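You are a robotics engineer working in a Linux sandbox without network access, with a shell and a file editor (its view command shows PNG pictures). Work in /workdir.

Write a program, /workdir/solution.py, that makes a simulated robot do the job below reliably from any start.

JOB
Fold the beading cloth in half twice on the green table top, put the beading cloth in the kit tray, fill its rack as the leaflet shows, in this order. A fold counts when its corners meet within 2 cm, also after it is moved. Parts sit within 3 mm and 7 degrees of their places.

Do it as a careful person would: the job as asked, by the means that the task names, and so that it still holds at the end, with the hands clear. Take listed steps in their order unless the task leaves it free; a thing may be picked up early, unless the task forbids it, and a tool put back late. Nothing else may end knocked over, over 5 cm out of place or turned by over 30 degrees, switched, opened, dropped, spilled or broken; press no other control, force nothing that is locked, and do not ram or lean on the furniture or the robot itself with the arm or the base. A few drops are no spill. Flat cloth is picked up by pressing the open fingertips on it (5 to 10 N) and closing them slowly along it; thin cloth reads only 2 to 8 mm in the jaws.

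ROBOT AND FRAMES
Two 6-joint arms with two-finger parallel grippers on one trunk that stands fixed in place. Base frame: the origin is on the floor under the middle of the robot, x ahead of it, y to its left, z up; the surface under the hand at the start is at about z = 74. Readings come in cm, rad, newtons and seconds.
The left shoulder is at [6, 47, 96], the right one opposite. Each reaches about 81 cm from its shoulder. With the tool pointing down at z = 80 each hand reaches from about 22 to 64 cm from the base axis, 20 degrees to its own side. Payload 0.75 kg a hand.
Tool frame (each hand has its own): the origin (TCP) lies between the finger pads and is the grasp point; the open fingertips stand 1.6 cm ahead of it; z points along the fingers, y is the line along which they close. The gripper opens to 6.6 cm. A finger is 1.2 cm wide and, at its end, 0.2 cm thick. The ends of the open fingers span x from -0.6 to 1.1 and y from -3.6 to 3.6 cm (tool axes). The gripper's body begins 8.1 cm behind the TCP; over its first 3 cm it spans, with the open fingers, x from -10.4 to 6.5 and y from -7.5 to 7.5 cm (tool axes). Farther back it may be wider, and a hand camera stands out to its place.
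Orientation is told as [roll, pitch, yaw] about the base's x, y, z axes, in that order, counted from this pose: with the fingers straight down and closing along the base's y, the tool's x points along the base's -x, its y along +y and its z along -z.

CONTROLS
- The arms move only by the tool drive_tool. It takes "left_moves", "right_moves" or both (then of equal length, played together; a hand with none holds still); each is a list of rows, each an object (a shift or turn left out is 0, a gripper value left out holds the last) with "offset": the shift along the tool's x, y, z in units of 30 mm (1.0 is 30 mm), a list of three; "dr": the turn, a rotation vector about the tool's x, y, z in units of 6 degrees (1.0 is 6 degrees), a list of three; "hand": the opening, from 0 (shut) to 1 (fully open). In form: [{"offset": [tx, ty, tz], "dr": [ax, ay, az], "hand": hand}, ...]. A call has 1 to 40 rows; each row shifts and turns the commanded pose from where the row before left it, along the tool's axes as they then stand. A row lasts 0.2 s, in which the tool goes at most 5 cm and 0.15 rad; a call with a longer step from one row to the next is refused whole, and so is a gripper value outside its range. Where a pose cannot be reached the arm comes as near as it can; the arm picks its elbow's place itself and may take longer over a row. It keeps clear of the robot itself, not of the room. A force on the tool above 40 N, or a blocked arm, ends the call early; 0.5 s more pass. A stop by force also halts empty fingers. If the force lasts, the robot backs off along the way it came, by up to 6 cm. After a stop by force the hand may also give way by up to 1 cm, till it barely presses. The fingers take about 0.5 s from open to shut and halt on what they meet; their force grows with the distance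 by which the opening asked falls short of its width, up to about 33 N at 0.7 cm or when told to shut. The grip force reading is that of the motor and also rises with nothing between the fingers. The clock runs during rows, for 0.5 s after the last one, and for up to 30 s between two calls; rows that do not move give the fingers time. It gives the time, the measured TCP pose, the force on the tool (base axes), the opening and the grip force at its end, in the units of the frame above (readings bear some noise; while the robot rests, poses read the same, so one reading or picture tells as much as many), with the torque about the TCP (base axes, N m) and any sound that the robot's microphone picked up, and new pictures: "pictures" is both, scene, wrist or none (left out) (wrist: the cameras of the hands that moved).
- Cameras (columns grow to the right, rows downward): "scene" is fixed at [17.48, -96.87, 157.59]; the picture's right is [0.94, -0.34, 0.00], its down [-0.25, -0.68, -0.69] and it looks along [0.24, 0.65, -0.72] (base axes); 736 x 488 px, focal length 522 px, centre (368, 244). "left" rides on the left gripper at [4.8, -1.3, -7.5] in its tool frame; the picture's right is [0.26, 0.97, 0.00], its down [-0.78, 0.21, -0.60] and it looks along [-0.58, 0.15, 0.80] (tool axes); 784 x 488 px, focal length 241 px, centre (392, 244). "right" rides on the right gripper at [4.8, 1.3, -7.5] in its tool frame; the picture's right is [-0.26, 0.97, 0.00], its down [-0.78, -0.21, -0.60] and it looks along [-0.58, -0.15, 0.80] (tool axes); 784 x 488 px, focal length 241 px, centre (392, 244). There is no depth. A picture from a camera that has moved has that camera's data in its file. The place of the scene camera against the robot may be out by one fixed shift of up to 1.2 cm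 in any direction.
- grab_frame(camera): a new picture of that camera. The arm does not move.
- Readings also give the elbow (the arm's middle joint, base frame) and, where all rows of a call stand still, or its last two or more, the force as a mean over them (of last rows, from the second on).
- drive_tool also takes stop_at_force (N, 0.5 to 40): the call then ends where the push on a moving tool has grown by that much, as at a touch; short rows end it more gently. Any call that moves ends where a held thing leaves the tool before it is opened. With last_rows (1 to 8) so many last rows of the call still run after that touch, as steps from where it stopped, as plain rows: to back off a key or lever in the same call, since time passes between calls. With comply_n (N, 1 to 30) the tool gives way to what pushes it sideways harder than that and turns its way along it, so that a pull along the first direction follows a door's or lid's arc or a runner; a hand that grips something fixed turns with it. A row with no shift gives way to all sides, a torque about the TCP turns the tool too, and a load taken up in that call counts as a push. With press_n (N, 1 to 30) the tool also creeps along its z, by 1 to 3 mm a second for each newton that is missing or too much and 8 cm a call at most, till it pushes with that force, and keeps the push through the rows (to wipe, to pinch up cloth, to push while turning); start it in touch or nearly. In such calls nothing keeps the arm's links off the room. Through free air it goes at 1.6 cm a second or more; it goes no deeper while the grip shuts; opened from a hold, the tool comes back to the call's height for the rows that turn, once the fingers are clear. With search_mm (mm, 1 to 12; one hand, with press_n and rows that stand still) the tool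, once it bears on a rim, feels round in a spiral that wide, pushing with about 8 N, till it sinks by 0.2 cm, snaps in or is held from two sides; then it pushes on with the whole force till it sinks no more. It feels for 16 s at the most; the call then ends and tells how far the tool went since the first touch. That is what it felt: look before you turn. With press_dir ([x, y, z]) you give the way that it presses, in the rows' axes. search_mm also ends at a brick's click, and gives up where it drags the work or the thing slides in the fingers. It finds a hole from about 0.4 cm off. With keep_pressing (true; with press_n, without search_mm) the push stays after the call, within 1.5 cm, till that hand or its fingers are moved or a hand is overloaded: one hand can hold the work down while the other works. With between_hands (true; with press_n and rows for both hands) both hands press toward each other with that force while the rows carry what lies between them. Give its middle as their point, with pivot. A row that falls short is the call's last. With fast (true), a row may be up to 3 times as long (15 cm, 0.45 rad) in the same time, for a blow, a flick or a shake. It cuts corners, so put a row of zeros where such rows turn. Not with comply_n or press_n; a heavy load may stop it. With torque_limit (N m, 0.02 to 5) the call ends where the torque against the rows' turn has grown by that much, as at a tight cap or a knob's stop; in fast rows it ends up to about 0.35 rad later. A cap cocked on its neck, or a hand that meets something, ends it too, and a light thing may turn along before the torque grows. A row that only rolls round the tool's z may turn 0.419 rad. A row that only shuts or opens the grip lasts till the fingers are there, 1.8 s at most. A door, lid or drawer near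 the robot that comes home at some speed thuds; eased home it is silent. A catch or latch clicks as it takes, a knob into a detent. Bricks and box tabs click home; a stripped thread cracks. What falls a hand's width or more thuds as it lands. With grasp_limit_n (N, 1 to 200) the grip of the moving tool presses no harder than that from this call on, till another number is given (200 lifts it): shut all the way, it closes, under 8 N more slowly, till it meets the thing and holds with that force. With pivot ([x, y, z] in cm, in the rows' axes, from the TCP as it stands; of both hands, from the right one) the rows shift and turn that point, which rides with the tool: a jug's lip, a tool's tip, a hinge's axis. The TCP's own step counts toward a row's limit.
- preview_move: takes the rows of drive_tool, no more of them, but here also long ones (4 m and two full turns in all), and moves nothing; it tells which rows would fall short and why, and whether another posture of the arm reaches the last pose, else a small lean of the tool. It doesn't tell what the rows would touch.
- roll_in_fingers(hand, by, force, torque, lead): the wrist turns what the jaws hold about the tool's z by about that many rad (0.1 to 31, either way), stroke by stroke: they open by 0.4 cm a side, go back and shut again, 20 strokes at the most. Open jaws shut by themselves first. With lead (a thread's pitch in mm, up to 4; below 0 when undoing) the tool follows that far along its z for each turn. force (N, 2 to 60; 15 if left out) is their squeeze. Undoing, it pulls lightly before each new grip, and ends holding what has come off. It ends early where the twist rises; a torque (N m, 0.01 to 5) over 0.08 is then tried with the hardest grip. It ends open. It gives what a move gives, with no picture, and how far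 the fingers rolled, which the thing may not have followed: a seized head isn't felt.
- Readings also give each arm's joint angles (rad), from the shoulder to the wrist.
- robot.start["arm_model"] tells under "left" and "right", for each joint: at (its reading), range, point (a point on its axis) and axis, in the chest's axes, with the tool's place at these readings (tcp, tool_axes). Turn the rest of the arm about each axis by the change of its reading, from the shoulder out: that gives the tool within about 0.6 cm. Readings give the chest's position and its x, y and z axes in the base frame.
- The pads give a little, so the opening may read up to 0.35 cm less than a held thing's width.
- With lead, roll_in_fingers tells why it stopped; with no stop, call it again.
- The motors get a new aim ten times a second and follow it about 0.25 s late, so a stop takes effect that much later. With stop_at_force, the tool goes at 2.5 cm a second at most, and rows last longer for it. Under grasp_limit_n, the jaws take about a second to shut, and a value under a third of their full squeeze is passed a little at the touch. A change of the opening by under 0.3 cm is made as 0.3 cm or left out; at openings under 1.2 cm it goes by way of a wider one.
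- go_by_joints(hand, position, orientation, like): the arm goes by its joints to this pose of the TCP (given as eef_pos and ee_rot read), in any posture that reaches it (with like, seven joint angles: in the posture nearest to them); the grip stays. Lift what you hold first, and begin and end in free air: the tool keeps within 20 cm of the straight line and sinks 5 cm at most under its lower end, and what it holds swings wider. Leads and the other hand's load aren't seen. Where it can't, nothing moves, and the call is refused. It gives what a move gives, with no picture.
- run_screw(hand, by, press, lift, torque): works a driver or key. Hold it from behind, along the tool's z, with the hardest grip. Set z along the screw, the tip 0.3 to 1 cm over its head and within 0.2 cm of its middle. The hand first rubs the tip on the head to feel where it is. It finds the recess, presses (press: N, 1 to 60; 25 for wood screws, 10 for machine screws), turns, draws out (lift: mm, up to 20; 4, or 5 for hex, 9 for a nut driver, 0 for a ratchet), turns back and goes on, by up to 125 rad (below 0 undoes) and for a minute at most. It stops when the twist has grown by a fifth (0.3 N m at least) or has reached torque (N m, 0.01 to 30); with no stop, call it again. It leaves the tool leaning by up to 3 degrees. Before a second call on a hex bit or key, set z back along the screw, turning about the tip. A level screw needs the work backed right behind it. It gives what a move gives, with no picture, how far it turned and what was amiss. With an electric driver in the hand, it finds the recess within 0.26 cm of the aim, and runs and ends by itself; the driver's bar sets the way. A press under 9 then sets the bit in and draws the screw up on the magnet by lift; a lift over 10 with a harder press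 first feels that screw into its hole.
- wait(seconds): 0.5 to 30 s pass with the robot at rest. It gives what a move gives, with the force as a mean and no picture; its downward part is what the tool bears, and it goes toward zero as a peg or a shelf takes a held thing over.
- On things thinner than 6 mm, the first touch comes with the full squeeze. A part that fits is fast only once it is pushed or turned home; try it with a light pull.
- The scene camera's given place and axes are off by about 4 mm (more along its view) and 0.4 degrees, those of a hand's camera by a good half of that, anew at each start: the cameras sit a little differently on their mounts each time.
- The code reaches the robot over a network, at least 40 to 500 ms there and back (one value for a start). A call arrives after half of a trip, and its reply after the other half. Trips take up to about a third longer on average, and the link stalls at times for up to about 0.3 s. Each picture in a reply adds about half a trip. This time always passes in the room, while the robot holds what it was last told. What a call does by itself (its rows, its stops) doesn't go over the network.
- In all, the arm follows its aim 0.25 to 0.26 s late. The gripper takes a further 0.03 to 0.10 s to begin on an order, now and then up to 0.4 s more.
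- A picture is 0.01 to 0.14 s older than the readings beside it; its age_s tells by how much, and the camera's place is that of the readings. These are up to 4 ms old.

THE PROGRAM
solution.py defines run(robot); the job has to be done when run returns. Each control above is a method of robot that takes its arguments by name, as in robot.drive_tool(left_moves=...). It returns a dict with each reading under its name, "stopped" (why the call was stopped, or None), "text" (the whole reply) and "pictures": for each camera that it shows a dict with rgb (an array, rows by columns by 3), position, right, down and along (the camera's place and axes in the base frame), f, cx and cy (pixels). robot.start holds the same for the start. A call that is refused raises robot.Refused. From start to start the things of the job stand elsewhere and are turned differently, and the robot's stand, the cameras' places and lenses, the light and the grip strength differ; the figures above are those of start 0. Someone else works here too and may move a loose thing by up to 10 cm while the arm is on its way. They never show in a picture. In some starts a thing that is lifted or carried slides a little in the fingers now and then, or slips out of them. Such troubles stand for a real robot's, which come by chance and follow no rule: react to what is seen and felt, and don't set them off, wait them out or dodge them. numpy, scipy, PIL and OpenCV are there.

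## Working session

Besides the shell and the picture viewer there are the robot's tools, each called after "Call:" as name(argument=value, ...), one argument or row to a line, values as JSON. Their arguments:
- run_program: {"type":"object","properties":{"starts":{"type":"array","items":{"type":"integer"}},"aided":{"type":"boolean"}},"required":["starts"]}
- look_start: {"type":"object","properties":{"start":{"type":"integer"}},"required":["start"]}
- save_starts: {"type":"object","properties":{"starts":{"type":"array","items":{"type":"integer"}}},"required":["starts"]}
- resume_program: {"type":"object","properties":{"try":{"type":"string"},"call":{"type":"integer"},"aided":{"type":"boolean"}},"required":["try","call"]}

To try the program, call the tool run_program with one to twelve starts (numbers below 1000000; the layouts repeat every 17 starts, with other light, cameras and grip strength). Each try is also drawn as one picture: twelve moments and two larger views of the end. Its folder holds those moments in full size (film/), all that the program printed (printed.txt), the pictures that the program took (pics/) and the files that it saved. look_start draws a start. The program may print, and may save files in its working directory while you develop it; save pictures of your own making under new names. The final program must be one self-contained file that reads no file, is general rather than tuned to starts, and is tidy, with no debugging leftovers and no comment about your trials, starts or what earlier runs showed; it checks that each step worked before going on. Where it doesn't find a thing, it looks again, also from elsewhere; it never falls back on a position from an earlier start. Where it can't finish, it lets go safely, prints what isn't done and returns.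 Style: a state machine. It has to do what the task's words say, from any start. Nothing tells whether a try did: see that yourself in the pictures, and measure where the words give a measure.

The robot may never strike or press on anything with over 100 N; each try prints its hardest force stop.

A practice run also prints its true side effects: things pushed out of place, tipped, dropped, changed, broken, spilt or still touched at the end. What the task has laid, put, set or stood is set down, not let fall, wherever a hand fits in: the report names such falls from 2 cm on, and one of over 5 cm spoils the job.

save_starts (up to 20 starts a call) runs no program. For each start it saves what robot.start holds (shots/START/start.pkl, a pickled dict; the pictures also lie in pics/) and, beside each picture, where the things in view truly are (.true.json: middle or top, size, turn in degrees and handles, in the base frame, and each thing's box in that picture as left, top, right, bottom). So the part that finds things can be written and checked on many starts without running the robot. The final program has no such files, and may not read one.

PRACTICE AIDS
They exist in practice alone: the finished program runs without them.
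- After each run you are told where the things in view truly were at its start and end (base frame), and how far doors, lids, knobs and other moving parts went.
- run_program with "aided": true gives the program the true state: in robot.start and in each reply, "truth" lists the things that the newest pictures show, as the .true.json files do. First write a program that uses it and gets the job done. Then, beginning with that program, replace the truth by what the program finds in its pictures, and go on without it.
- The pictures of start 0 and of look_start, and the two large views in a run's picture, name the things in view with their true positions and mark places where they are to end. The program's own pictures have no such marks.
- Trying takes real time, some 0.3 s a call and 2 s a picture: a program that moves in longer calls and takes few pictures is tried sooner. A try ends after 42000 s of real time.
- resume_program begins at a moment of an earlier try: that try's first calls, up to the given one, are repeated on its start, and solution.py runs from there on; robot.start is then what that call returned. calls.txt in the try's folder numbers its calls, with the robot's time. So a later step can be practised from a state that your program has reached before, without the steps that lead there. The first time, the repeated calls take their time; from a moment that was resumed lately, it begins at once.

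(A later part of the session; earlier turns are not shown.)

```bash
cd /workdir && cat e19.py && cat dev/exp.py
```

```text
X=np.array([1.,0,0]); Y=np.array([0,1.,0])
LAY=((5.5,9.6),(9,5.8),(12,2.8),(14.5,1.4))
LET=((15.4,1.4,1.5),(16.6,1.8,3),(17.4,3,4.2),(17.4,8,4.2))
def reaching(side, tip, R, axis, most=57.5):
    for angle in np.radians(np.arange(0, 61, 2)):
        poses = [(tip - Q[:, 2] * TIP, Q) for Q in (turn(axis * s * angle) @ R for s in (1, -1))]
        best = min(poses, key=lambda pose: stretch(side, *pose))
        if stretch(side, *best) < most: break
    return best
def tip(rig,h):
    p,R=rig.pose(h); return p+R[:,2]*TIP
def gather(rig,G,op,force,lev=6,comply=True,shift=0,least=0.15):
    rig.settle({h:(p+UP*0.9,R) for h,(p,R) in G.items()},within=0.25,tries=3)
    dn=np.mean([R.T@-UP for _,R in G.values()],axis=0).tolist()
    rig.drive({h:[{}]*5 for h in G},press_n=force,press_dir=dn)
    if lev: rig.drive({h:[{}]*lev for h in G},press_n=force+2,comply_n=1,press_dir=dn)
    for _ in range(6):
        if not rig.drive({h:[{'hand':float(w)/JAW,'dr':[0,0,0.1*(-1)**i],'offset':[0,shift/27*(i<9),0]} for i,w in enumerate(np.r_[np.linspace(rig.opening(h),1.15,10)[1:],0,0,0,0])] for h in G},press_n=force,press_dir=dn,pictures='both',**(dict(comply_n=1) if comply else {})): break
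    dbg('GRIP',[rig.opening(h) for h in G])
    if min(rig.opening(h) for h in G)>=least: return True
    rig.drive({h:[{'hand':float(w)/JAW,'offset':[0,-shift/15,0]} for w in np.linspace(1.5,op,5)] for h in G})
    rig.move({h:[(p+UP*8,R)] for h,(p,R) in G.items()}); return False
def aim(rig,M,R0,inset,z,op):
    for _ in range(3):
        r=unit(M['left']-M['right']); d=np.cross(r,UP); yaw=heading(r)
        rig.move({h:[reaching(h,at_height(M[h],TABLE_Z+12),turn(UP*yaw)@R0[h],d,58)] for h in SIDES},jaw=op,rest=1)
        old=dict(M); ok=True
        for h,v in zip(SIDES,rig.look(*SIDES)):
            c=Cloth([v],(old['left']+old['right'])/2,span=28,z=z[h]); a,b=np.argsort(-SIGN[h]*c.corners@r)[:2]
            m=(c.corners[a]+c.corners[b])/2; o=np.cross(UP,unit(c.corners[b]-c.corners[a])); o*=np.sign(o@r)*SIGN[h]
            M[h]=c.rim(m-o*4,o)-o*inset[h]; dbg('own',h,c.corners[[a,b],:2].ravel(),c.sure[[a,b]],M[h]); ok&=c.sure[[a,b]].all() and norm(M[h]-old[h])<2.5
        if ok: break
    r=unit(M['left']-M['right']); d=np.cross(r,UP)
    return {h:reaching(h,at_height(M[h],z[h]+0.1),turn(UP*heading(r))@R0[h],d,58.5) for h in SIDES}
def fold1(rig):
    W=rig.world; cl=Cloth(rig.vs,at_height(W.table,0)+[-8,0,0]); corners(rig)
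    M={h:cl.rim(cl.centre,SIGN[h]*cl.left)-SIGN[h]*cl.left*1.8 for h in SIDES}
    for _ in range(3):
        G=aim(rig,M,{'left':attitude(-np.pi),'right':attitude(0)},dict(left=1.3,right=1.6),dict(left=74.1,right=74.1),4.2)
        if gather(rig,G,4.2,6,comply=False): break
    lo=W.tray[1]+TRAY_HALF+17.5; yc=min(-4.5,cl.centre[1]) if lo<-4.5 else max(lo,-2)
    edge=from_frame(W.table,[-30,into_frame(W.table,[25,yc,0])[1],0])[0]; hem=np.array([max(29.0,edge+4.5),yc,TABLE_Z]); d=X
    x0=max(21.0,edge-3.5); over=x0<edge-2.5; s0=x0-hem[0]
    T={h:at_height(tip(rig,h),TABLE_Z) for h in G}; C=(T['left']+T['right'])/2; r=unit(T['left']-T['right']); half=norm(T['left']-C)-0.2
    tw=turn(UP*wrap(heading(d)+np.pi/2-heading(r),np.pi)); r2=tw@r
    up=lambda h,z: reaching(h,C+SIGN[h]*half*r+UP*z,G[h][1],r,58)
    at=lambda h,s,z,*w: (*reaching(h,hem+d*s+SIGN[h]*half*r2+UP*z,tw@G[h][1],r2),*w)
    rig.move({h:[up(h,12),up(h,20),at(h,s0,20),at(h,s0,20),at(h,s0,20),at(h,s0,17),at(h,s0,12.5 if over else 15.6)] for h in G},step=2.8,rest=2,pictures='both'); corners(rig,'f1 hang'); dbg('OVER',over,edge,tip(rig,'left'),tip(rig,'right'))
    for h in G: rig.aim[h]=rig.reading(h)
    rig.move({h:[at(h,*a) for a in ((2,12.2 if over else 13.0),)+LAY] for h in G},step=1.8,rest=1)
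    rig.move({h:[at(h,*a) for a in LET] for h in G},step=1.2)
    rig.move({h:[(hem+[10,14*SIGN[h],14],attitude(-SIGN[h]*0.8)),(hem+[5,10.5*SIGN[h],19],attitude(0))] for h in SIDES},jaw=4.2,rest=2,pictures='both')
    report(corners(rig,'FOLD1')); return hem
def nip(rig,edge,inward,outer,op,force,lean,level=True,pace=0.33,floor=TABLE_Z,flip=0,side='right'):
    R=attitude(heading(inward)-np.pi/2+flip*np.pi,np.radians(lean),heading(inward)); p=at_height(edge+inward*(outer+op/2),floor+0.15)-R[:,2]*TIP
    rig.move({side:[(p+UP*10,R),(p+UP*4,R)]},jaw=op)
    rig.settle({side:(p+UP*1.1,R)},within=0.2,tries=3); dn=(R.T@-UP).tolist()
    rig.drive({side:[{}]*(4 if level else 7)},press_n=force,press_dir=dn)
    if level: rig.drive({side:[{}]*6},press_n=force,comply_n=1,press_dir=dn,pictures='wrist')
    p0,R0=rig.pose(side); ws=np.linspace(op,1.15,int((op-1.15)/pace)+1); d=(ws[0]-ws[1])/2*(R.T@inward)/3
    rows=[{'hand':float(w)/JAW,'offset':d.tolist(),'dr':[0,0,0.1*(-1)**i]} for i,w in enumerate(ws[1:])]+[{'hand':0,'offset':(d/2).tolist(),'dr':[0,0,0.1*(-1)**i]} for i in range(6)]
    rig.drive({side:rows},press_n=force,press_dir=dn,pictures='both'); p1,R1=rig.pose(side)
    r=dict(out=(p0+R0[:,2]*TIP-edge)@inward-op/2,z=p0[2]-TIP-74,r0=np.degrees(R0[2,1]),r1=np.degrees(R1[2,1]),mv=(p1-p0)@inward,o=rig.opening(side))
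    dbg('NIP',' '.join(f'{a} {b:.2f}' for a,b in r.items())); return r['out']+op
def top(rig): return [t for t in rig.truth if t['name']=='beading cloth'][0]['top_z']
def low(O,z,R,axis,*w):
    p,Q=reaching('right',O+UP*z,R,axis)
    return (p+UP*(abs(Q[2,1])*w[0]/2 if w else 0),Q,*w)
def fold2(rig,hem,S):
    W=rig.world; vs={h:rig.view(h) for h in SIDES}; c=Cloth(vs.values(),hem+X*8,span=26,z=74.3); dbg('own',c.corners[:,:2].ravel(),c.sure)
    ey=unit(c.corners[0]-c.corners[1]); ex=np.cross(ey,UP); R=attitude(heading(ex)); v=vs['right']
    cr=Cloth([v],hem+X*8,span=26,z=74.2); B=cr.corners[1]; dbg('ownB',B,cr.sure)
    P=cr.rim(B+ex*S+ey*5,-ey); rig.move({'left':[(np.array([33,28,96.]),attitude(0))],'right':[(P+ey*2+UP*9,R)]})
    d=nip(rig,P,ey,-0.7,4.8,12,2.5); corners(rig,'pinch2')
    T=at_height(tip(rig,'right'),TABLE_Z); yL=max(W.tray[1]+TRAY_HALF+17.5,0.0); s=max(0,T[1]+32.2-d-yL)
    at=lambda O,a,z,*w: low(O+ey*a,z,R,ex,*w)
    rig.move({'right':[at(T,1,4),at(T,4-s/2,9),at(T,7-s,12),at(T,12-s,13)]},step=2,rest=2,pictures='both'); tr=corners(rig,'top2')
    c=Cloth([rig.view('right')],hem+X*8,span=26,z=74.3); dbg('ownF',c.corners[:,:2].ravel(),c.sure)
    F=at_height(c.corners[3],TABLE_Z); A=F-ex*16.2
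    ey=unit(ey+np.cross(UP,ey)*np.clip((A-T+ex*S)@np.cross(UP,ey)/26,-.2,.2)); ex=np.cross(ey,UP); R=attitude(heading(ex))
    Gl=A+ex*(S-0.6)-ey*(d-0.3)
    rig.move({'right':[at(Gl,-8,9)]},step=2,rest=1,pictures='both'); c=Cloth([rig.view('right')],hem+X*8,span=26,z=74.25); rig.aim['right']=rig.reading('right'); tr=corners(rig,'mid2')
    A=at_height(c.rim(F-X*12.5-Y*4,Y),TABLE_Z); A[0]=F[0]-16.2; dbg('OWNA',A-[min(tr[[0,3],0]),max(tr[[0,3],1]),74])
    Gl=A+ex*(S-0.3)-ey*(d-0.5); dbg('GOAL',Gl,A,np.degrees(heading(ex)))
    rig.move({'right':[at(Gl,-2,3.6),at(Gl,0,1.7)]},step=1.5,rest=1,pictures='both'); dbg('TIP',tip(rig,'right'),Gl); corners(rig,'down2')
    rig.move({'right':[at(Gl,0.6,1.7,1.5),at(Gl,1.8,1.8,3.5),at(Gl,1.8,1.8,3.5),at(Gl,2.5,8,3.5)]},step=1.2)
    c=see(rig,A+X*8-Y*8,'FOLD2')
    if top(rig)>76.9:
        A=at_height(c.corners[0],TABLE_Z); P=lambda u,w,z: low(A+c.ahead*u-c.left*w,z,R,ex,0); way=[(6.5,7.5,1.8),(13,2,1.8),(18,-2,2.4)]
        rig.move({'right':[P(*way[0][:2],7),P(*way[0])]},step=2.5,jaw=0,rest=1); rig.aim['right']=rig.reading('right')
        rig.move({'right':[P(*w) for w in way[1:]]+[P(*way[-1][:2],8)]},step=1.5); c=see(rig,c.centre,'SW1')
    return c
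def see(rig,O,tag):
    rig.move({'right':[(*reaching('right',at_height(O-X*0.5,TABLE_Z+18),attitude(0.26),X),6.6)]},rest=2,pictures='both'); report(corners(rig,tag))
    c=Cloth([rig.view('right')],O,span=22,z=74.8); dbg('ownQ',c.corners[:,:2].ravel(),c.sure,c.size,c.area); return c
NIPS=dict(d=(6.5,12,3.5,True,0.33),f=(6.5,18,3.5,True,0.9))
def bite(rig,c,k):
    ex,ey=c.ahead,c.left; d=nip(rig,c.rim(c.centre,-ey),ey,-0.8,*NIPS[k]); p,R=rig.pose('right')
    rig.move({'right':[(p+UP*1.0,R),(p+UP*2.2,R)]},step=1.0,rest=3,pictures='wrist'); dbg('BITE',k,rig.opening('right'),'z %.1f'%(tip(rig,'right')[2]-74)); corners(rig,'up_'+k); return d
def drop(rig,c,k):
    p,R=rig.pose('right'); p=at_height(p,TABLE_Z+TIP+0.9); ey=c.left
    rig.move({'right':[(p,R),(p-ey*0.4,R,1.6),(p-ey*1.2,R,3.4),(p-ey*1.8+UP*1,R,4.6),(p-ey*2+UP*7,R,4.6)]},step=1.0)
    return see(rig,c.centre,'after_'+k)
def carry(rig,c,d):
    W=rig.world; tx,ty=toward(W.tray[2]),toward(W.tray[2]+np.pi/2); ex=c.ahead; T=at_height(tip(rig,'right'),TABLE_Z)
    def w(p,z,a,lean=0.35,*o):
        R=attitude(a,lean,a+np.pi/2); return (p+UP*z-R[:,2]*TIP,R,*o)
    E=from_frame(W.tray,[20,-9.0+d,TABLE_Z]); K=E+ty*17+tx*0.5; a=np.clip(wrap(heading(K-T)+np.pi/2),-0.6,0.6); a0=W.tray[2]
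    rig.move({'right':[w(T,4,heading(ex)),w(T+(K-T)*0.4,7,a*0.6),w(K,7,a*0.4)]},step=2,rest=1,pictures='both'); report(corners(rig,'carry'))
    rig.move({'right':[w(E+ty*10,6.5,a0),w(E+ty*4,5,a0)]},step=2,rest=1); rig.aim['right']=rig.reading('right')
    rig.move({'right':[w(E,2.2,a0,0.2)]},step=1.5,rest=1,pictures='both'); report(corners(rig,'over'))
    rig.move({'right':[w(E-ty*0.3,2.0,a0,.2,1.6),w(E-ty*1.0,2.0,a0,.2,3.4),w(E-ty*2,4,a0,.2,4),w(E-ty*3,9,a0,.2,4)]},step=1.2)
    see(rig,from_frame(W.tray,[20,0,74]),'END'); dbg('INTRAY',into_frame(W.tray,corners(rig))[:,:2].ravel())
def corner_carry(rig,c,op,floor,flip):
    W=rig.world; n=unit(c.ahead-c.left); K=at_height(c.corners[0],floor)
    d=nip(rig,K,n,-0.5,op,12,4.0,floor=floor,flip=1); report(corners(rig,'cnip')); T=at_height(tip(rig,'right'),floor)
    def w(p,z,m,lean=0,*o):
        R=attitude(heading(m)+np.pi/2,lean,heading(m)); return (p+UP*z-R[:,2]*TIP,R,*o)
    m=turn(UP*W.tray[2])@unit([1,-1,0]); C=from_frame(W.tray,[20,0,TRAY_FLOOR_Z]); L=22.9-d
    rig.move({'right':[w(T+n*0.5,4,n),w(T+n*4,11,n),w(T+n*10,17,n),w(T+n*15,22,n),w(T+n*15,25,n)]},step=2.2,rest=1,pictures='both'); dbg('BITE c',rig.opening('right')); report(corners(rig,'hang'))
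    if flip:
        at=lambda s,z,*o: w(C+m*(s-11.4),z,m,0,*o); pre=[at(-7,L+5),at(-7,L+5),at(-7,L+1.5)]; way=[at(-3,L),at(2,L-2.5),at(7,L-6.5),at(12,L-11.5),at(L-2.5,3.3),at(L,1.5)]
    else:
        at=lambda s,z,*o: w(C+m*(11.4-s),z,m,0.25,*o); pre=[at(-1.5,L+5),at(-1.5,L+5),at(-1.5,L+1.5)]; way=[at(0.5,L-0.2),at(4,L-2.5),at(8,L-6.2),at(12,L-11),at(L-2.5,3.3),at(L,1.5)]
    rig.move({'right':pre},step=2.5,rest=3,pictures='both'); corners(rig,'pre'); rig.aim['right']=rig.reading('right')
    rig.move({'right':way},step=1.6,rest=1,pictures='both'); report(corners(rig,'over'))
    rig.move({'right':[at(L+0.6,1.5,1.5),at(L+1.8,1.7,3.8),at(L+1.8,1.7,3.8),at(L+2.3,9,3.8)]},step=1.2)
    c=see(rig,from_frame(W.tray,[20,0,74]),'END'); dbg('INTRAY',into_frame(W.tray,corners(rig))[:,:2].ravel()); return c
def main(robot):
    rig=boot(robot); hem=fold1(rig); c=fold2(rig,hem,9.2)
    if stretch('right',at_height(c.corners[0],75.7),attitude(0))>57.8:
        k=variant('df'); d=bite(rig,c,k); carry(rig,c,d); c=see(rig,from_frame(rig.world.tray,[20,0,74]),'again'); corner_carry(rig,c,5.0,TRAY_FLOOR_Z,0)
    else:
        op,flip=[(5.0,0),(5.0,1),(6.2,0),(6.2,1)][int(abs(rig.world.table[2])*1e6)%4]; dbg('VARIANT 0',op,flip)
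        c=corner_carry(rig,c,op,TABLE_Z,flip)
        if not flip: corner_carry(rig,c,11.2-op,TRAY_FLOOR_Z,0)
def boot(robot):
    rig=Rig(robot); W=rig.world; r0=robot.start
    shots={h:[(View(r0['pictures'][h]),rig.opening(h))] for h in SIDES}
    for h in SIDES: W.mount[h]=mounted_camera(h,fit_mount(h,shots[h]))
    W.find_table([View(r0['pictures']['scene'])]+[rig.view(h) for h in SIDES])
    vs=[rig.view(h) for h in SIDES]
    rig.move({"left":[(np.array([33,20,96.]),attitude(-0.3))],"right":[(np.array([28,-27,96.]),attitude(0.0))]}); vs+=rig.look(*SIDES)
    W.set_tray(W.search_tray(vs)); dbg('tray0',W.tray)
    vs[-1]=rig.view('right'); rig.vs=vs
    dbg('table',W.table,'tray',W.tray)
    return rig
def keep(rig): pickle.dump(rig.world.__dict__,open('/workdir/world.pkl','wb'))
def again(robot):
    rig=Rig(robot); rig.world.__dict__.update(pickle.load(open('/workdir/world.pkl','rb'))); return rig
def corners(rig,tag=''):
    t=[t for t in (rig.truth or []) if t['name']=='beading cloth']
    if not t: return np.zeros((4,3))
    t=t[0]; dbg(tag,'TRUE',t['own_corners'],t['top_z'],t['lies_open']); return np.array(t['own_corners'])
def snap(rig,tag='',sides=SIDES):
    rig.drive({h:[{}] for h in sides},pictures='both'); return corners(rig,tag)
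def variant(L):
    import os
    k=0
    while True:
        try: os.mkdir(f'/workdir/vars/{k}'); break
        except FileExistsError: k+=1
    dbg('VARIANT',k,L[k%len(L)]); return L[k%len(L)]
def leaning(h,tip,yaw,to,most=57.5,least=0):
    for lean in np.radians(np.arange(least,70,2)):
        R=attitude(yaw,lean,to); p=tip-R[:,2]*TIP
        if stretch(h,p,R)<most: break
    return p,R
def pinch(rig,G,op=6.5,force=9,n=14):
    rig.move({h:[(p+UP*6,R)] for h,(p,R) in G.items()},jaw=op)
    rig.settle({h:(p+UP*0.9,R) for h,(p,R) in G.items()},within=0.25,tries=3)
    for h in G:
        dn=(G[h][1].T@-UP).tolist()
        rig.drive({h:[{}]*5},press_n=force,press_dir=dn,keep_pressing=True)
    for h in G:
        dn=(G[h][1].T@-UP).tolist()
        rig.drive({h:[{}]*7},press_n=force+2,press_dir=dn,comply_n=1,keep_pressing=True)
    dn=np.mean([G[h][1].T@-UP for h in G],axis=0).tolist()
    for _ in range(6):
        if not rig.drive({h:[{'hand':float(w)/JAW,'dr':[0,0,0.1*(-1)**i]} for i,w in enumerate(np.r_[np.arange(rig.opening(h)-op/n,1.1,-op/n),0,0,0,0])] for h in G},press_n=force,comply_n=1,press_dir=dn): break
def report(c,tag=''):
    dbg(tag,'PAIRS',np.round([norm(c[a]-c[b]) for a,b in((0,3),(1,2),(0,1),(3,2),(0,2),(1,3))],1))

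def drag(rig,D,force=3,R=None):
    "D: side -> (from, to)"
    Rr={h:R or attitude(-SIGN[h]*np.pi/2) for h in D}
    rig.move({h:[(at_height(a,TABLE_Z+TIP+6),Rr[h])] for h,(a,b) in D.items()},jaw=0)
    rig.settle({h:(at_height(a,TABLE_Z+TIP+1.3),Rr[h]) for h,(a,b) in D.items()},within=0.4,tries=2)
    rig.drive({h:[{}]*5 for h in D},press_n=force); snap(rig,'pressed',['right'])
    rig.drive({h:[{'offset':(Rr[h].T@at_height(b-a,0)/24).tolist()}]*8+[{}] for h,(a,b) in D.items()},press_n=force)
    rig.move({h:[(rig.pose(h)[0]+UP*7,Rr[h])] for h in D},step=2)
def run(robot):
    try: main(robot)
    except Exception:
        import traceback; dbg('CRASH',traceback.format_exc()[-600:].replace('\n',' | '))
```

```bash
cd /workdir && cat src/a_base.py src/d_rig.py
```

```text
"""Fold the beading cloth twice, lay it in the kit tray and fill the tray's rack.

The arms' readings are several degrees off, so each hand calibrates itself on
the edges of the table and the tray, and every grasp and insertion is guided
by the hand's own camera.  Lengths are in cm and in the base frame.
"""
import cv2
import numpy as np
from scipy.optimize import least_squares
from scipy.spatial.transform import Rotation
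import pickle, time  #DBG
T0 = time.time()  #DBG
np.set_printoptions(precision=2, suppress=True, linewidth=170)  #DBG
def dbg(*a):  #DBG
    with open("log.txt", "a") as f:  #DBG
        print(*a, file=f)  #DBG

# ---------------------------------------------------------------- the robot

SIDES = ("left", "right")
SIGN = {"left": 1.0, "right": -1.0}
UP = np.array([0.0, 0.0, 1.0])
POINTING_DOWN = np.diag([-1.0, 1.0, -1.0])
UPPER_ARM, FOREARM, HAND = 30.58, 30.0, 19.97
JAW = 6.6  # widest opening
TIP = 1.65  # fingertips ahead of the TCP

# The right hand's camera in its tool frame; the left one is its mirror image.
CAMERA_AT = np.array([4.76, 1.27, -7.52])
CAMERA_AXES = np.array([[-0.2555, 0.9668, 0.0], [-0.7756, -0.205, -0.597], [-0.5772, -0.1525, 0.8022]]).T

# The +y finger of a shut hand: its straight edges, and two hulls that cover it.
FINGER_EDGES = np.array([[[0.764, 0.063, 1.730], [1.310, 1.359, -1.068]],
                         [[-0.189, 0.012, 1.559], [-2.084, 0.532, -3.722]]])
FINGER_HULLS = (np.array([[0.76, 0.06, 1.75], [-0.19, 0.0, 1.58], [1.9, 2.5, -3.9], [-2.55, 0.6, -5.7],
                          [-2.0, 0.9, -6.0], [1.9, 0.6, -4.5], [-1.9, 2.4, -3.9]]),
                np.array([[2.3, 2.9, -4.2], [2.4, 1.9, -4.25], [2.95, 2.2, -5.07], [2.86, 2.5, -5.3],
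                          [2.6, 2.65, -5.7], [2.1, 2.65, -7.0], [-2.0, 0.9, -6.0], [-2.0, 0.9, -9.0],
                          [-2.0, 2.9, -4.2]]))

# --------------------------------------------------------------- the things

TABLE_Z = 74.0
TABLE_HALF = np.array([30.0, 60.0])

# The tray's frame starts at the middle of the rack's outer edge, x into the tray.
TRAY_LENGTH, TRAY_HALF, RACK_DEPTH = 32.0, 12.0, 8.0
RACK_Z, RIM_Z, TRAY_FLOOR_Z = TABLE_Z + 2.5, TABLE_Z + 2.1, TABLE_Z + 0.5
RACK_X = 3.52
HOLES = {"red tube": (9.91, 1.25), "green tube": (6.02, 1.25), "blue tube": (2.14, 1.25),
         "needle case": (-1.55, 0.83), "wax": (-9.49, 1.79)}  # y and radius
#PARTS


class Trouble(Exception):
    """A step did not work out and the job cannot go on."""


# ----------------------------------------------------------------- geometry

def norm(v):
    return np.linalg.norm(v, axis=-1)


def unit(v):
    v = np.asarray(v, float)
    return v / np.maximum(norm(v), 1e-9)[..., None]


def turn(vector):
    return Rotation.from_rotvec(vector).as_matrix()


def turn_between(a, b):
    """Rotation vector, in the outer frame, that takes orientation a to b."""
    return Rotation.from_matrix(b @ a.T).as_rotvec()


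def heading(v):
    return float(np.arctan2(v[1], v[0]))


def toward(angle):
    return np.array([np.cos(angle), np.sin(angle), 0.0])


def wrap(angle, period=2 * np.pi):
    return (angle + period / 2) % period - period / 2


def at_height(p, z):
    return np.array([p[0], p[1], z], float)


def attitude(yaw, lean=0.0, lean_to=0.0):
    """Tool axes with this yaw, the fingers leaning from straight down toward heading lean_to."""
    return turn(np.cross(toward(lean_to), UP) * lean) @ turn(UP * yaw) @ POINTING_DOWN


def circle(centre, radius, axis=UP, count=24):
    """Points and tangents of a circle that runs anticlockwise about its axis."""
    u = unit(np.cross([0.31, 0.95, 0.02], axis))
    v = np.cross(axis, u)
    a = np.linspace(0, 2 * np.pi, count, endpoint=False)[:, None]
    return centre + radius * (np.cos(a) * u + np.sin(a) * v), np.cos(a) * v - np.sin(a) * u


def segment(a, b, count):
    """Points and tangents along a straight edge."""
    a, b = np.asarray(a, float), np.asarray(b, float)
    t = (np.arange(count)[:, None] + 0.5) / count
    return a + t * (b - a), np.tile(unit(b - a), (count, 1))


def from_frame(frame, points):
    """Points given in a frame (x, y, yaw) on the table, as seen in the base frame."""
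    return np.asarray(points, float) @ turn(UP * frame[2]).T + [frame[0], frame[1], 0.0]


def into_frame(frame, points):
    return (np.asarray(points, float) - [frame[0], frame[1], 0.0]) @ turn(UP * frame[2])


def shoulder(side):
    return np.array([6.0, 47.0 * SIGN[side], 96.0])


def stretch(side, p, R):
    """Distance from shoulder to wrist that this tool pose needs."""
    return float(norm(p - R[:, 2] * HAND - shoulder(side)))


def arm_joints(side, p, R):
    """Axes and places of the six joints for a tool pose."""
    base, wrist = shoulder(side), p - R[:, 2] * HAND
    across = unit(np.cross(UP, wrist - base))
    span = min(stretch(side, p, R), UPPER_ARM + FOREARM - 0.01)
    rise = np.arccos((UPPER_ARM ** 2 + span ** 2 - FOREARM ** 2) / (2 * UPPER_ARM * span))
    elbow = base + UPPER_ARM * turn(-across * rise) @ unit(wrist - base)
    forearm = unit(wrist - elbow)
    axes = [UP, across, across, forearm, unit(np.cross(forearm, R[:, 2])), R[:, 2]]
    return np.array(axes), np.array([base, base, elbow, wrist, wrist, wrist])


def project(points, centre, axes, lens):
    q = (np.asarray(points, float) - centre) @ axes
    return q[..., :2] / np.maximum(q[..., 2:], 0.3) * lens[0] + lens[1:]


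def robust_fit(misfit, x, mean, precision, scale, rounds=4):
    """Gauss-Newton on misfit(x) with Cauchy weights and a Gaussian prior.

    Returns x and the information that the misfits alone hold about it.
    """
    information = np.zeros_like(precision)
    for _ in range(rounds):
        e = misfit(x)
        J = np.array([misfit(x + d) - e for d in np.eye(len(x)) * 1e-5]).T / 1e-5
        w = 1.0 / (scale ** 2 + e ** 2)
        information = J.T @ (J * w[:, None])
        x = x - np.linalg.solve(information + precision, J.T @ (e * w) + precision @ (x - mean))
    return x, information


# ------------------------------------------------------------------- motion

class Rig:
    """Both arms, moved in true poses, and their calibrated cameras."""

    def __init__(self, robot):
        self.robot, self.reply, self.world = robot, robot.start, World()
        self.green = {side: (-0.085, -0.2) for side in SIDES}
        self.aim = {side: self.reading(side) for side in SIDES}  # the commanded poses, as read
        self.calls = 0  #DBG
        self.truth = robot.start.get("truth")  #DBG

    def reading(self, side):
        R = Rotation.from_euler("xyz", self.reply[side + "_ee_rot"]).as_matrix() @ POINTING_DOWN
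        return np.array(self.reply[side + "_eef_pos"]), R

    def pose(self, side):
        return self.world.true_pose(side, *self.reading(side))

    def opening(self, side):
        return self.reply[side + "_opening"]

    def drive(self, rows, **options):
        """Play each side's rows; returns why the arms stopped early, or None."""
        count = max(len(r) for r in rows.values())
        for first in range(0, count, 40):
            chunk = {side: (r + [{}] * (count - len(r)))[first:first + 40] for side, r in rows.items()}
            extras = {key: value for key, value in options.items() if key != "pictures" or first + 40 >= count}
            self.reply = self.robot.drive_tool(**{side + "_moves": r for side, r in chunk.items()}, **extras)
            for side, played in chunk.items():
                p, R = self.aim[side]
                for row in played:
                    p, R = p + R @ row.get("offset", (0, 0, 0)) * 3, R @ turn(np.radians(row.get("dr", (0, 0, 0))) * 6)
                lost = self.reply["stopped"] or "press_n" in options or norm(p - self.reading(side)[0]) > 2.5
                self.aim[side] = self.reading(side) if lost else (p, R)
            self.calls += 1  #DBG
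            self.truth = self.reply.get("truth") or self.truth  #DBG
            dbg(f"  [{self.calls}] t{self.reply['t']} w{time.time() - T0:.0f} n{count}", *[f"{s[0]} {self.pose(s)[0]} {np.degrees(self.pose(s)[1][2, 1]):.2f} F{self.reply[s + '_wrist_force'][2]} T{(self.pose(s)[1].T @ self.reply[s + '_torque'])[0]:.2f} o{self.opening(s)} g{self.reply[s + '_gripper_force']}" for s in rows], *options.keys(), self.reply["stopped"] or "")  #DBG
            if self.reply["stopped"]:
                break
        return self.reply["stopped"]

    def rows(self, ways, step=3.5, jaw=None):
        """Rows that take the hands together through their lists of true poses.

        A pose may have the jaws' opening as a third item; jaw sets it at once.
        """
        rows = {side: [] for side in ways}
        now = {side: self.aim[side] for side in ways}
        width = {side: self.opening(side) for side in ways}
        for stage in zip(*ways.values()):
            goals = {side: self.world.read_pose(side, *pose[:2]) for side, pose in zip(ways, stage)}
            legs = {side: (p - now[side][0], now[side][1].T @ turn_between(now[side][1], R)) for side, (p, R) in goals.items()}
            count = int(max(np.ceil(max(norm(d) / step, norm(w) / min(0.14, 0.05 * step), 1)) for d, w in legs.values()))
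            for (side, (d, w)), pose in zip(legs.items(), stage):
                for i in range(count):
                    R = now[side][1] @ turn(w * i / count)
                    row = {"offset": (R.T @ d / count / 3).tolist(), "dr": (np.degrees(w) / count / 6).tolist()}
                    if len(pose) > 2:
                        row["hand"] = float(np.clip(np.interp(i + 1, [0, count], [width[side], pose[2]]) / JAW, 0, 1))
                    elif jaw is not None:
                        row["hand"] = float(np.clip(jaw / JAW, 0, 1))
                    rows[side].append(row)
                width[side] = pose[2] if len(pose) > 2 else width[side]
            now = goals
        return rows

    def move(self, ways, step=3.5, jaw=None, rest=0, **options):
        return self.drive({side: r + [{}] * rest for side, r in self.rows(ways, step, jaw).items()}, **options)

    def go(self, side, p, R=None, **options):
        return self.move({side: [(np.asarray(p, float), self.pose(side)[1] if R is None else R)]}, **options)

    def jaws(self, sides, width, rows=2, **options):
        return self.drive({side: [{"hand": float(np.clip(width / JAW, 0, 1))}] * rows for side in sides}, **options)

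    @staticmethod
    def backed_off(side, p, R, rise):
        """A pose a little above this one, from which every joint comes down the same way."""
        axes, places = arm_joints(side, p, R)
        J = np.vstack([np.cross(axes, p - places).T, axes.T])
        back = np.linalg.lstsq(J, np.r_[UP * rise, 0, 0, 0], rcond=1e-3)[0]
        back[[1, 2, 4]] = np.where(back[[1, 2, 4]] < 0, -1, 1) * np.maximum(abs(back[[1, 2, 4]]), 0.018)
        back[[0, 3, 5]] = 0.014, -0.025, 0.03
        d, w = np.split(J @ back, 2)
        return p + d, turn(w) @ R

    def settle(self, goals, within=0.15, tries=4, rise=1.0, **options):
        """Bring the hands exactly to their true poses; returns whether they are there.

        Each try comes down the same way, so friction holds the joints back
        alike and even a very small correction is followed.
        """
        for _ in range(tries):
            backs = {side: self.backed_off(side, p, R, rise) for side, (p, R) in goals.items()}
            ways = {side: [backs[side], backs[side], goal, goal, goal] for side, goal in goals.items()}
            if self.move(ways, step=2.5, **options):
                return False
            for side in goals:
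                self.aim[side] = self.reading(side)
            dbg("     settle", {s[0]: (p - self.pose(s)[0], np.degrees(turn_between(self.pose(s)[1], R))) for s, (p, R) in goals.items()})  #DBG
            goals = {side: (p, R) for side, (p, R) in goals.items()
                     if max(norm(p - self.pose(side)[0]), 20 * norm(turn_between(self.pose(side)[1], R))) > within}
            if not goals:
                return True
        return False

    def view(self, side, learn=True):
        """The hand's picture in the last reply, with the fingers masked and the pose fitted."""
        view = View(self.reply["pictures"][side], self.green[side])
        self.green[side] = view.green
        view.centre, view.axes = self.world.mount[side]
        for sign in (1, -1):
            for hull in FINGER_HULLS:
                outline = np.round(view.pixel(place_finger(hull, self.opening(side), sign))).astype(np.int32)
                cv2.fillConvexPoly(view.blind, cv2.convexHull(outline), 1)
        view.blind = cv2.dilate(view.blind, np.ones((5, 5), np.uint8))
        view.tool = self.pose(side)
        view.centre, view.axes = self.world.camera(side, *view.tool)
        if self.world.table_found:
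            self.world.locate(side, view, *self.reading(side), learn=learn)
            dbg("     view", side, getattr(view, "fit", [0] * 3)[:3], view.rack_fit, view.surprise[:3], np.degrees(view.surprise[3:6]))  #DBG
        pickle.dump(dict(side=side, pic=self.reply["pictures"][side], centre=view.centre, axes=view.axes, tool=view.tool, blind=np.packbits(view.blind), opening=self.opening(side), reading=self.reading(side), truth=self.truth, world=self.world.__dict__), open(f"v{self.calls:03d}_{side}.pkl", "wb"))  #DBG
        return view

    def look(self, *sides, learn=True):
        """Fresh pictures from hands at rest."""
        for _ in range(3):
            self.drive({side: [{}] for side in sides}, pictures="wrist")
            if all(side in self.reply["pictures"] for side in sides):
                return [self.view(side, learn) for side in sides]
        raise Trouble("a hand camera gives no picture")
```

```bash
cd /workdir && cat src/b_view.py src/e_cloth.py
```

```text
# ----------------------------------------------------------------- pictures

def sample(image, uv):
    """Bilinear samples of an image at an array of pixel positions."""
    uv = np.asarray(uv, np.float32)
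    flat = uv.reshape(uv.shape[0], -1, 2)
    out = cv2.remap(image, flat[..., 0], flat[..., 1], cv2.INTER_LINEAR, borderMode=cv2.BORDER_REPLICATE)
    return out.reshape(uv.shape[:-1] + image.shape[2:])


def scan(image, uv, normal, reach):
    """Find the steepest rise of an image along each normal, within reach pixels.

    For a colour image it is the steepest change.  Returns offsets and strengths.
    """
    reach = np.broadcast_to(reach, len(uv))[:, None]
    far = np.ceil(reach.max()) + 1.5
    s = np.arange(-far, far + 0.1, 0.5)
    along = normal[:, None, ::-1] * [-1, 1]
    line = uv[:, None] + normal[:, None] * s[None, :, None]
    profile = sum(sample(image, line + k * along) for k in (-1, 0, 1)) / 3
    rise, s = profile[:, 4:] - profile[:, :-4], s[2:-2]
    if rise.ndim == 3:
        rise = norm(rise)
    best = np.argmax(rise * (1 - 0.4 * (s / reach) ** 2) * (abs(s) <= reach), axis=1).clip(1, len(s) - 2)
    a, b, c = (rise[np.arange(len(uv)), best + k] for k in (-1, 0, 1))
    shift = np.clip(0.5 * (a - c) / np.minimum(a - 2 * b + c, -1e-6), -1, 1)
    return s[best] + 0.5 * shift, b * ((b >= a) & (b >= c))


class View:
    """A picture with its camera's pose and its colours measured against the table's green."""

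    def __init__(self, picture, green=(-0.085, -0.2)):
        self.lens = np.array([picture["f"], picture["cx"] - 0.5, picture["cy"] - 0.5])
        self.centre = np.array(picture["position"], float)
        self.axes = np.array([picture["right"], picture["down"], picture["along"]], float).T
        self.rgb = cv2.GaussianBlur(picture["rgb"].astype(np.float32), (0, 0), 0.7)
        log = np.log(self.rgb + 10)
        red, blue = log[..., 0] - log[..., 1], log[..., 2] - log[..., 1]
        for width in (0.1, 0.05):
            table = (abs(red - green[0]) < 0.7 * width) & (abs(blue - green[1]) < width) & (self.rgb[..., 1] > 70)
            if table.sum() > 3000:
                green = (float(np.median(red[table])), float(np.median(blue[table])))
        self.green = green
        self.level = float(np.median(self.rgb[..., 1][table])) if table.sum() > 3000 else 170.0
        self.red, self.blue, self.light = red - green[0], blue - green[1], log.mean(axis=2)
        self.tint = np.minimum(np.hypot(self.red, 0.7 * self.blue), 0.2)
        self.blind = np.zeros(red.shape, np.uint8)

    def pixel(self, points):
        return project(points, self.centre, self.axes, self.lens)

    def on_plane(self, uv, z):
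        """Where the rays of these pixels meet the level plane at height z."""
        uv = np.asarray(uv, float)
        ray = np.concatenate([(uv - self.lens[1:]) / self.lens[0], np.ones(uv.shape[:-1] + (1,))], -1) @ self.axes.T
        return self.centre + ray * (z - self.centre[2]) / np.minimum(ray[..., 2:], -1e-3)

    def open_at(self, uv):
        """Which pixels lie in the picture and clear of the fingers."""
        u, v = np.round(uv[..., 0]).astype(int), np.round(uv[..., 1]).astype(int)
        rows, columns = self.blind.shape
        inside = (u > 2) & (u < columns - 3) & (v > 2) & (v < rows - 3)
        return inside & (self.blind[v.clip(0, rows - 1), u.clip(0, columns - 1)] == 0)

    def sees(self, points):
        return self.open_at(self.pixel(points)) & ((points - self.centre) @ self.axes[:, 2] > 1.5)

    def edge_normals(self, points, tangents):
        """Pixels of edge points and the normals to their left in the picture."""
        uv = self.pixel(points)
        along = unit(self.pixel(points + 0.01 * tangents) - uv)
        return uv, along[:, ::-1] * [1, -1]

    def from_above(self, image, grid):
        """An image resampled at a grid of points, and where the grid is in sight."""
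        return sample(image.astype(np.float32), self.pixel(grid)), self.sees(grid)

    def is_table(self):
        return (self.tint < 0.075) & (self.rgb[..., 1] > 0.25 * self.level)

    def is_cloth(self):
        return (self.red > 0.36) & (self.blue < -0.2) & (self.red - self.blue > 0.75) & (self.red + self.blue < 0.55)

    def is_wood(self):
        return (self.red > 0.085) & (self.red < 0.4) & (self.blue < 0.08) & (self.rgb[..., 1] > 0.4 * self.level)


def level_grid(low, high, cell, z):
    """Points of a level grid, rows along x and columns along y."""
    x, y = np.meshgrid(np.arange(low[0], high[0], cell), np.arange(low[1], high[1], cell), indexing="ij")
    return np.stack([x, y, np.full(x.shape, z)], axis=-1)


def place_finger(points, opening, sign):
    return (points + [0.0, opening / 2, 0.0]) * [1.0, sign, 1.0]


def mounted_camera(side, error):
    """A hand camera's place and axes in the tool frame, given the error of its mount."""
    mirror = np.array([1.0, -SIGN[side], 1.0])
    axes = mirror[:, None] * CAMERA_AXES * [mirror[1], 1.0, 1.0]
    return CAMERA_AT * mirror + error[:3], turn(error[3:]) @ Rotation.from_matrix(axes).as_matrix()


def fit_mount(side, shots):
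    """The error of a camera's mount, from the finger edges in (view, opening) pairs."""
    error = np.zeros(6)
    precision = np.diag(np.array([0.2, 0.2, 0.2, 0.003, 0.003, 0.003]) ** -2.0)
    for reach in (14, 9, 5, 3, 2):
        found = []
        for view, opening in shots:
            view.centre, view.axes = mounted_camera(side, error)
            for sign in (1, -1):
                edges = place_finger(FINGER_EDGES, opening, sign)
                for a, b in (*edges, edges[:, 0]):
                    points, tangents = segment(a, b, int(3 + 4 * norm(b - a)))
                    uv, normal = view.edge_normals(points, tangents)
                    normal *= np.sign(normal[0] @ (uv[0] - view.pixel(edges.mean(axis=(0, 1)))))
                    offset, strength = scan(np.log(view.rgb.mean(axis=2) + 40), uv, normal, reach)
                    found.append(np.hstack([points, uv + normal * offset[:, None], normal])[strength > 0.15])
        points, uv, normal = np.split(np.vstack(found), [3, 5], axis=1)
        error, _ = robust_fit(
            lambda e: ((project(points, *mounted_camera(side, e), shots[0][0].lens) - uv) * normal).sum(axis=1),
            error, np.zeros(6), precision, reach / 4)
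    return error


# -------------------------------------------------------------------- cloth

class Cloth:
    """The cloth's outline on a level surface, put together from some pictures.

    Its corners run near left, near right, far right, far left.
    """

    CELL = 0.15

    def __init__(self, views, centre, z=TABLE_Z + 0.1, span=42.0):
        grid = level_grid(centre[:2] - span, centre[:2] + span, self.CELL, z)
        orange, weight = np.zeros((2,) + grid.shape[:2], np.float32)
        for view in views:
            value, seen = view.from_above(view.is_cloth(), grid)
            dark, _ = view.from_above(view.rgb.max(axis=2) < 0.22 * view.level, grid)
            sharpness = seen * (dark < 0.1) * ((view.centre[2] - z) / norm(grid - view.centre) ** 2) ** 4
            orange += value * sharpness
            weight += sharpness
        mask = cv2.morphologyEx((orange > 0.5 * weight).astype(np.uint8), cv2.MORPH_CLOSE, np.ones((7, 7), np.uint8))
        mask = cv2.morphologyEx(mask, cv2.MORPH_OPEN, np.ones((3, 3), np.uint8))
        outlines = cv2.findContours(mask, cv2.RETR_EXTERNAL, cv2.CHAIN_APPROX_NONE)[0]
        outline = max(outlines, key=cv2.contourArea, default=np.zeros((1, 1, 2), np.int32))
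        self.area = cv2.contourArea(outline) * self.CELL ** 2
        j, i = outline[:, 0].T
        self.edge = grid[i, j]
        self.clear = cv2.erode((weight > 0).astype(np.uint8), np.ones((7, 7), np.uint8))[i, j] > 0
        self.mask, self.grid = mask, grid  #DBG
        yaw = wrap(-np.radians(cv2.minAreaRect(outline)[2]), np.pi / 2)
        self.ahead, self.left = toward(yaw), toward(yaw + np.pi / 2)
        found = [self.corner(a * self.ahead, b * self.left) for a, b in ((-1, 1), (-1, -1), (1, -1), (1, 1))]
        self.corners, self.sure = (np.array(column) for column in zip(*found))
        self.centre = self.corners.mean(axis=0)
        self.size = np.array([np.ptp(self.edge @ self.ahead), np.ptp(self.edge @ self.left)])

    def corner(self, a, b):
        """The corner between the edges that face a and b, and whether both are in plain sight there."""
        tip = self.edge[np.argmax(self.edge @ (a + b))]
        u, v = (self.edge - tip) @ a, (self.edge - tip) @ b
        lines = []
        for across, along in ((u, v), (v, u)):
            near = self.clear & (along < -0.5) & (along > -4.0) & (abs(across) < -0.6 * along)
            if near.sum() < 12:
                return tip, False
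            lines.append(np.polyfit(along[near], across[near], 1))
        shift = np.linalg.solve([[1.0, -lines[0][0]], [-lines[1][0], 1.0]], [lines[0][1], lines[1][1]])
        return (tip + shift[0] * a + shift[1] * b, True) if norm(shift) < 0.8 else (tip, False)

    def rim(self, through, direction):
        """Where the line through a point leaves the cloth in this direction."""
        off = abs((self.edge - through) @ np.cross(UP, direction))
        return through + direction * ((self.edge[off < off.min() + 1.0] - through) @ direction).max()
```

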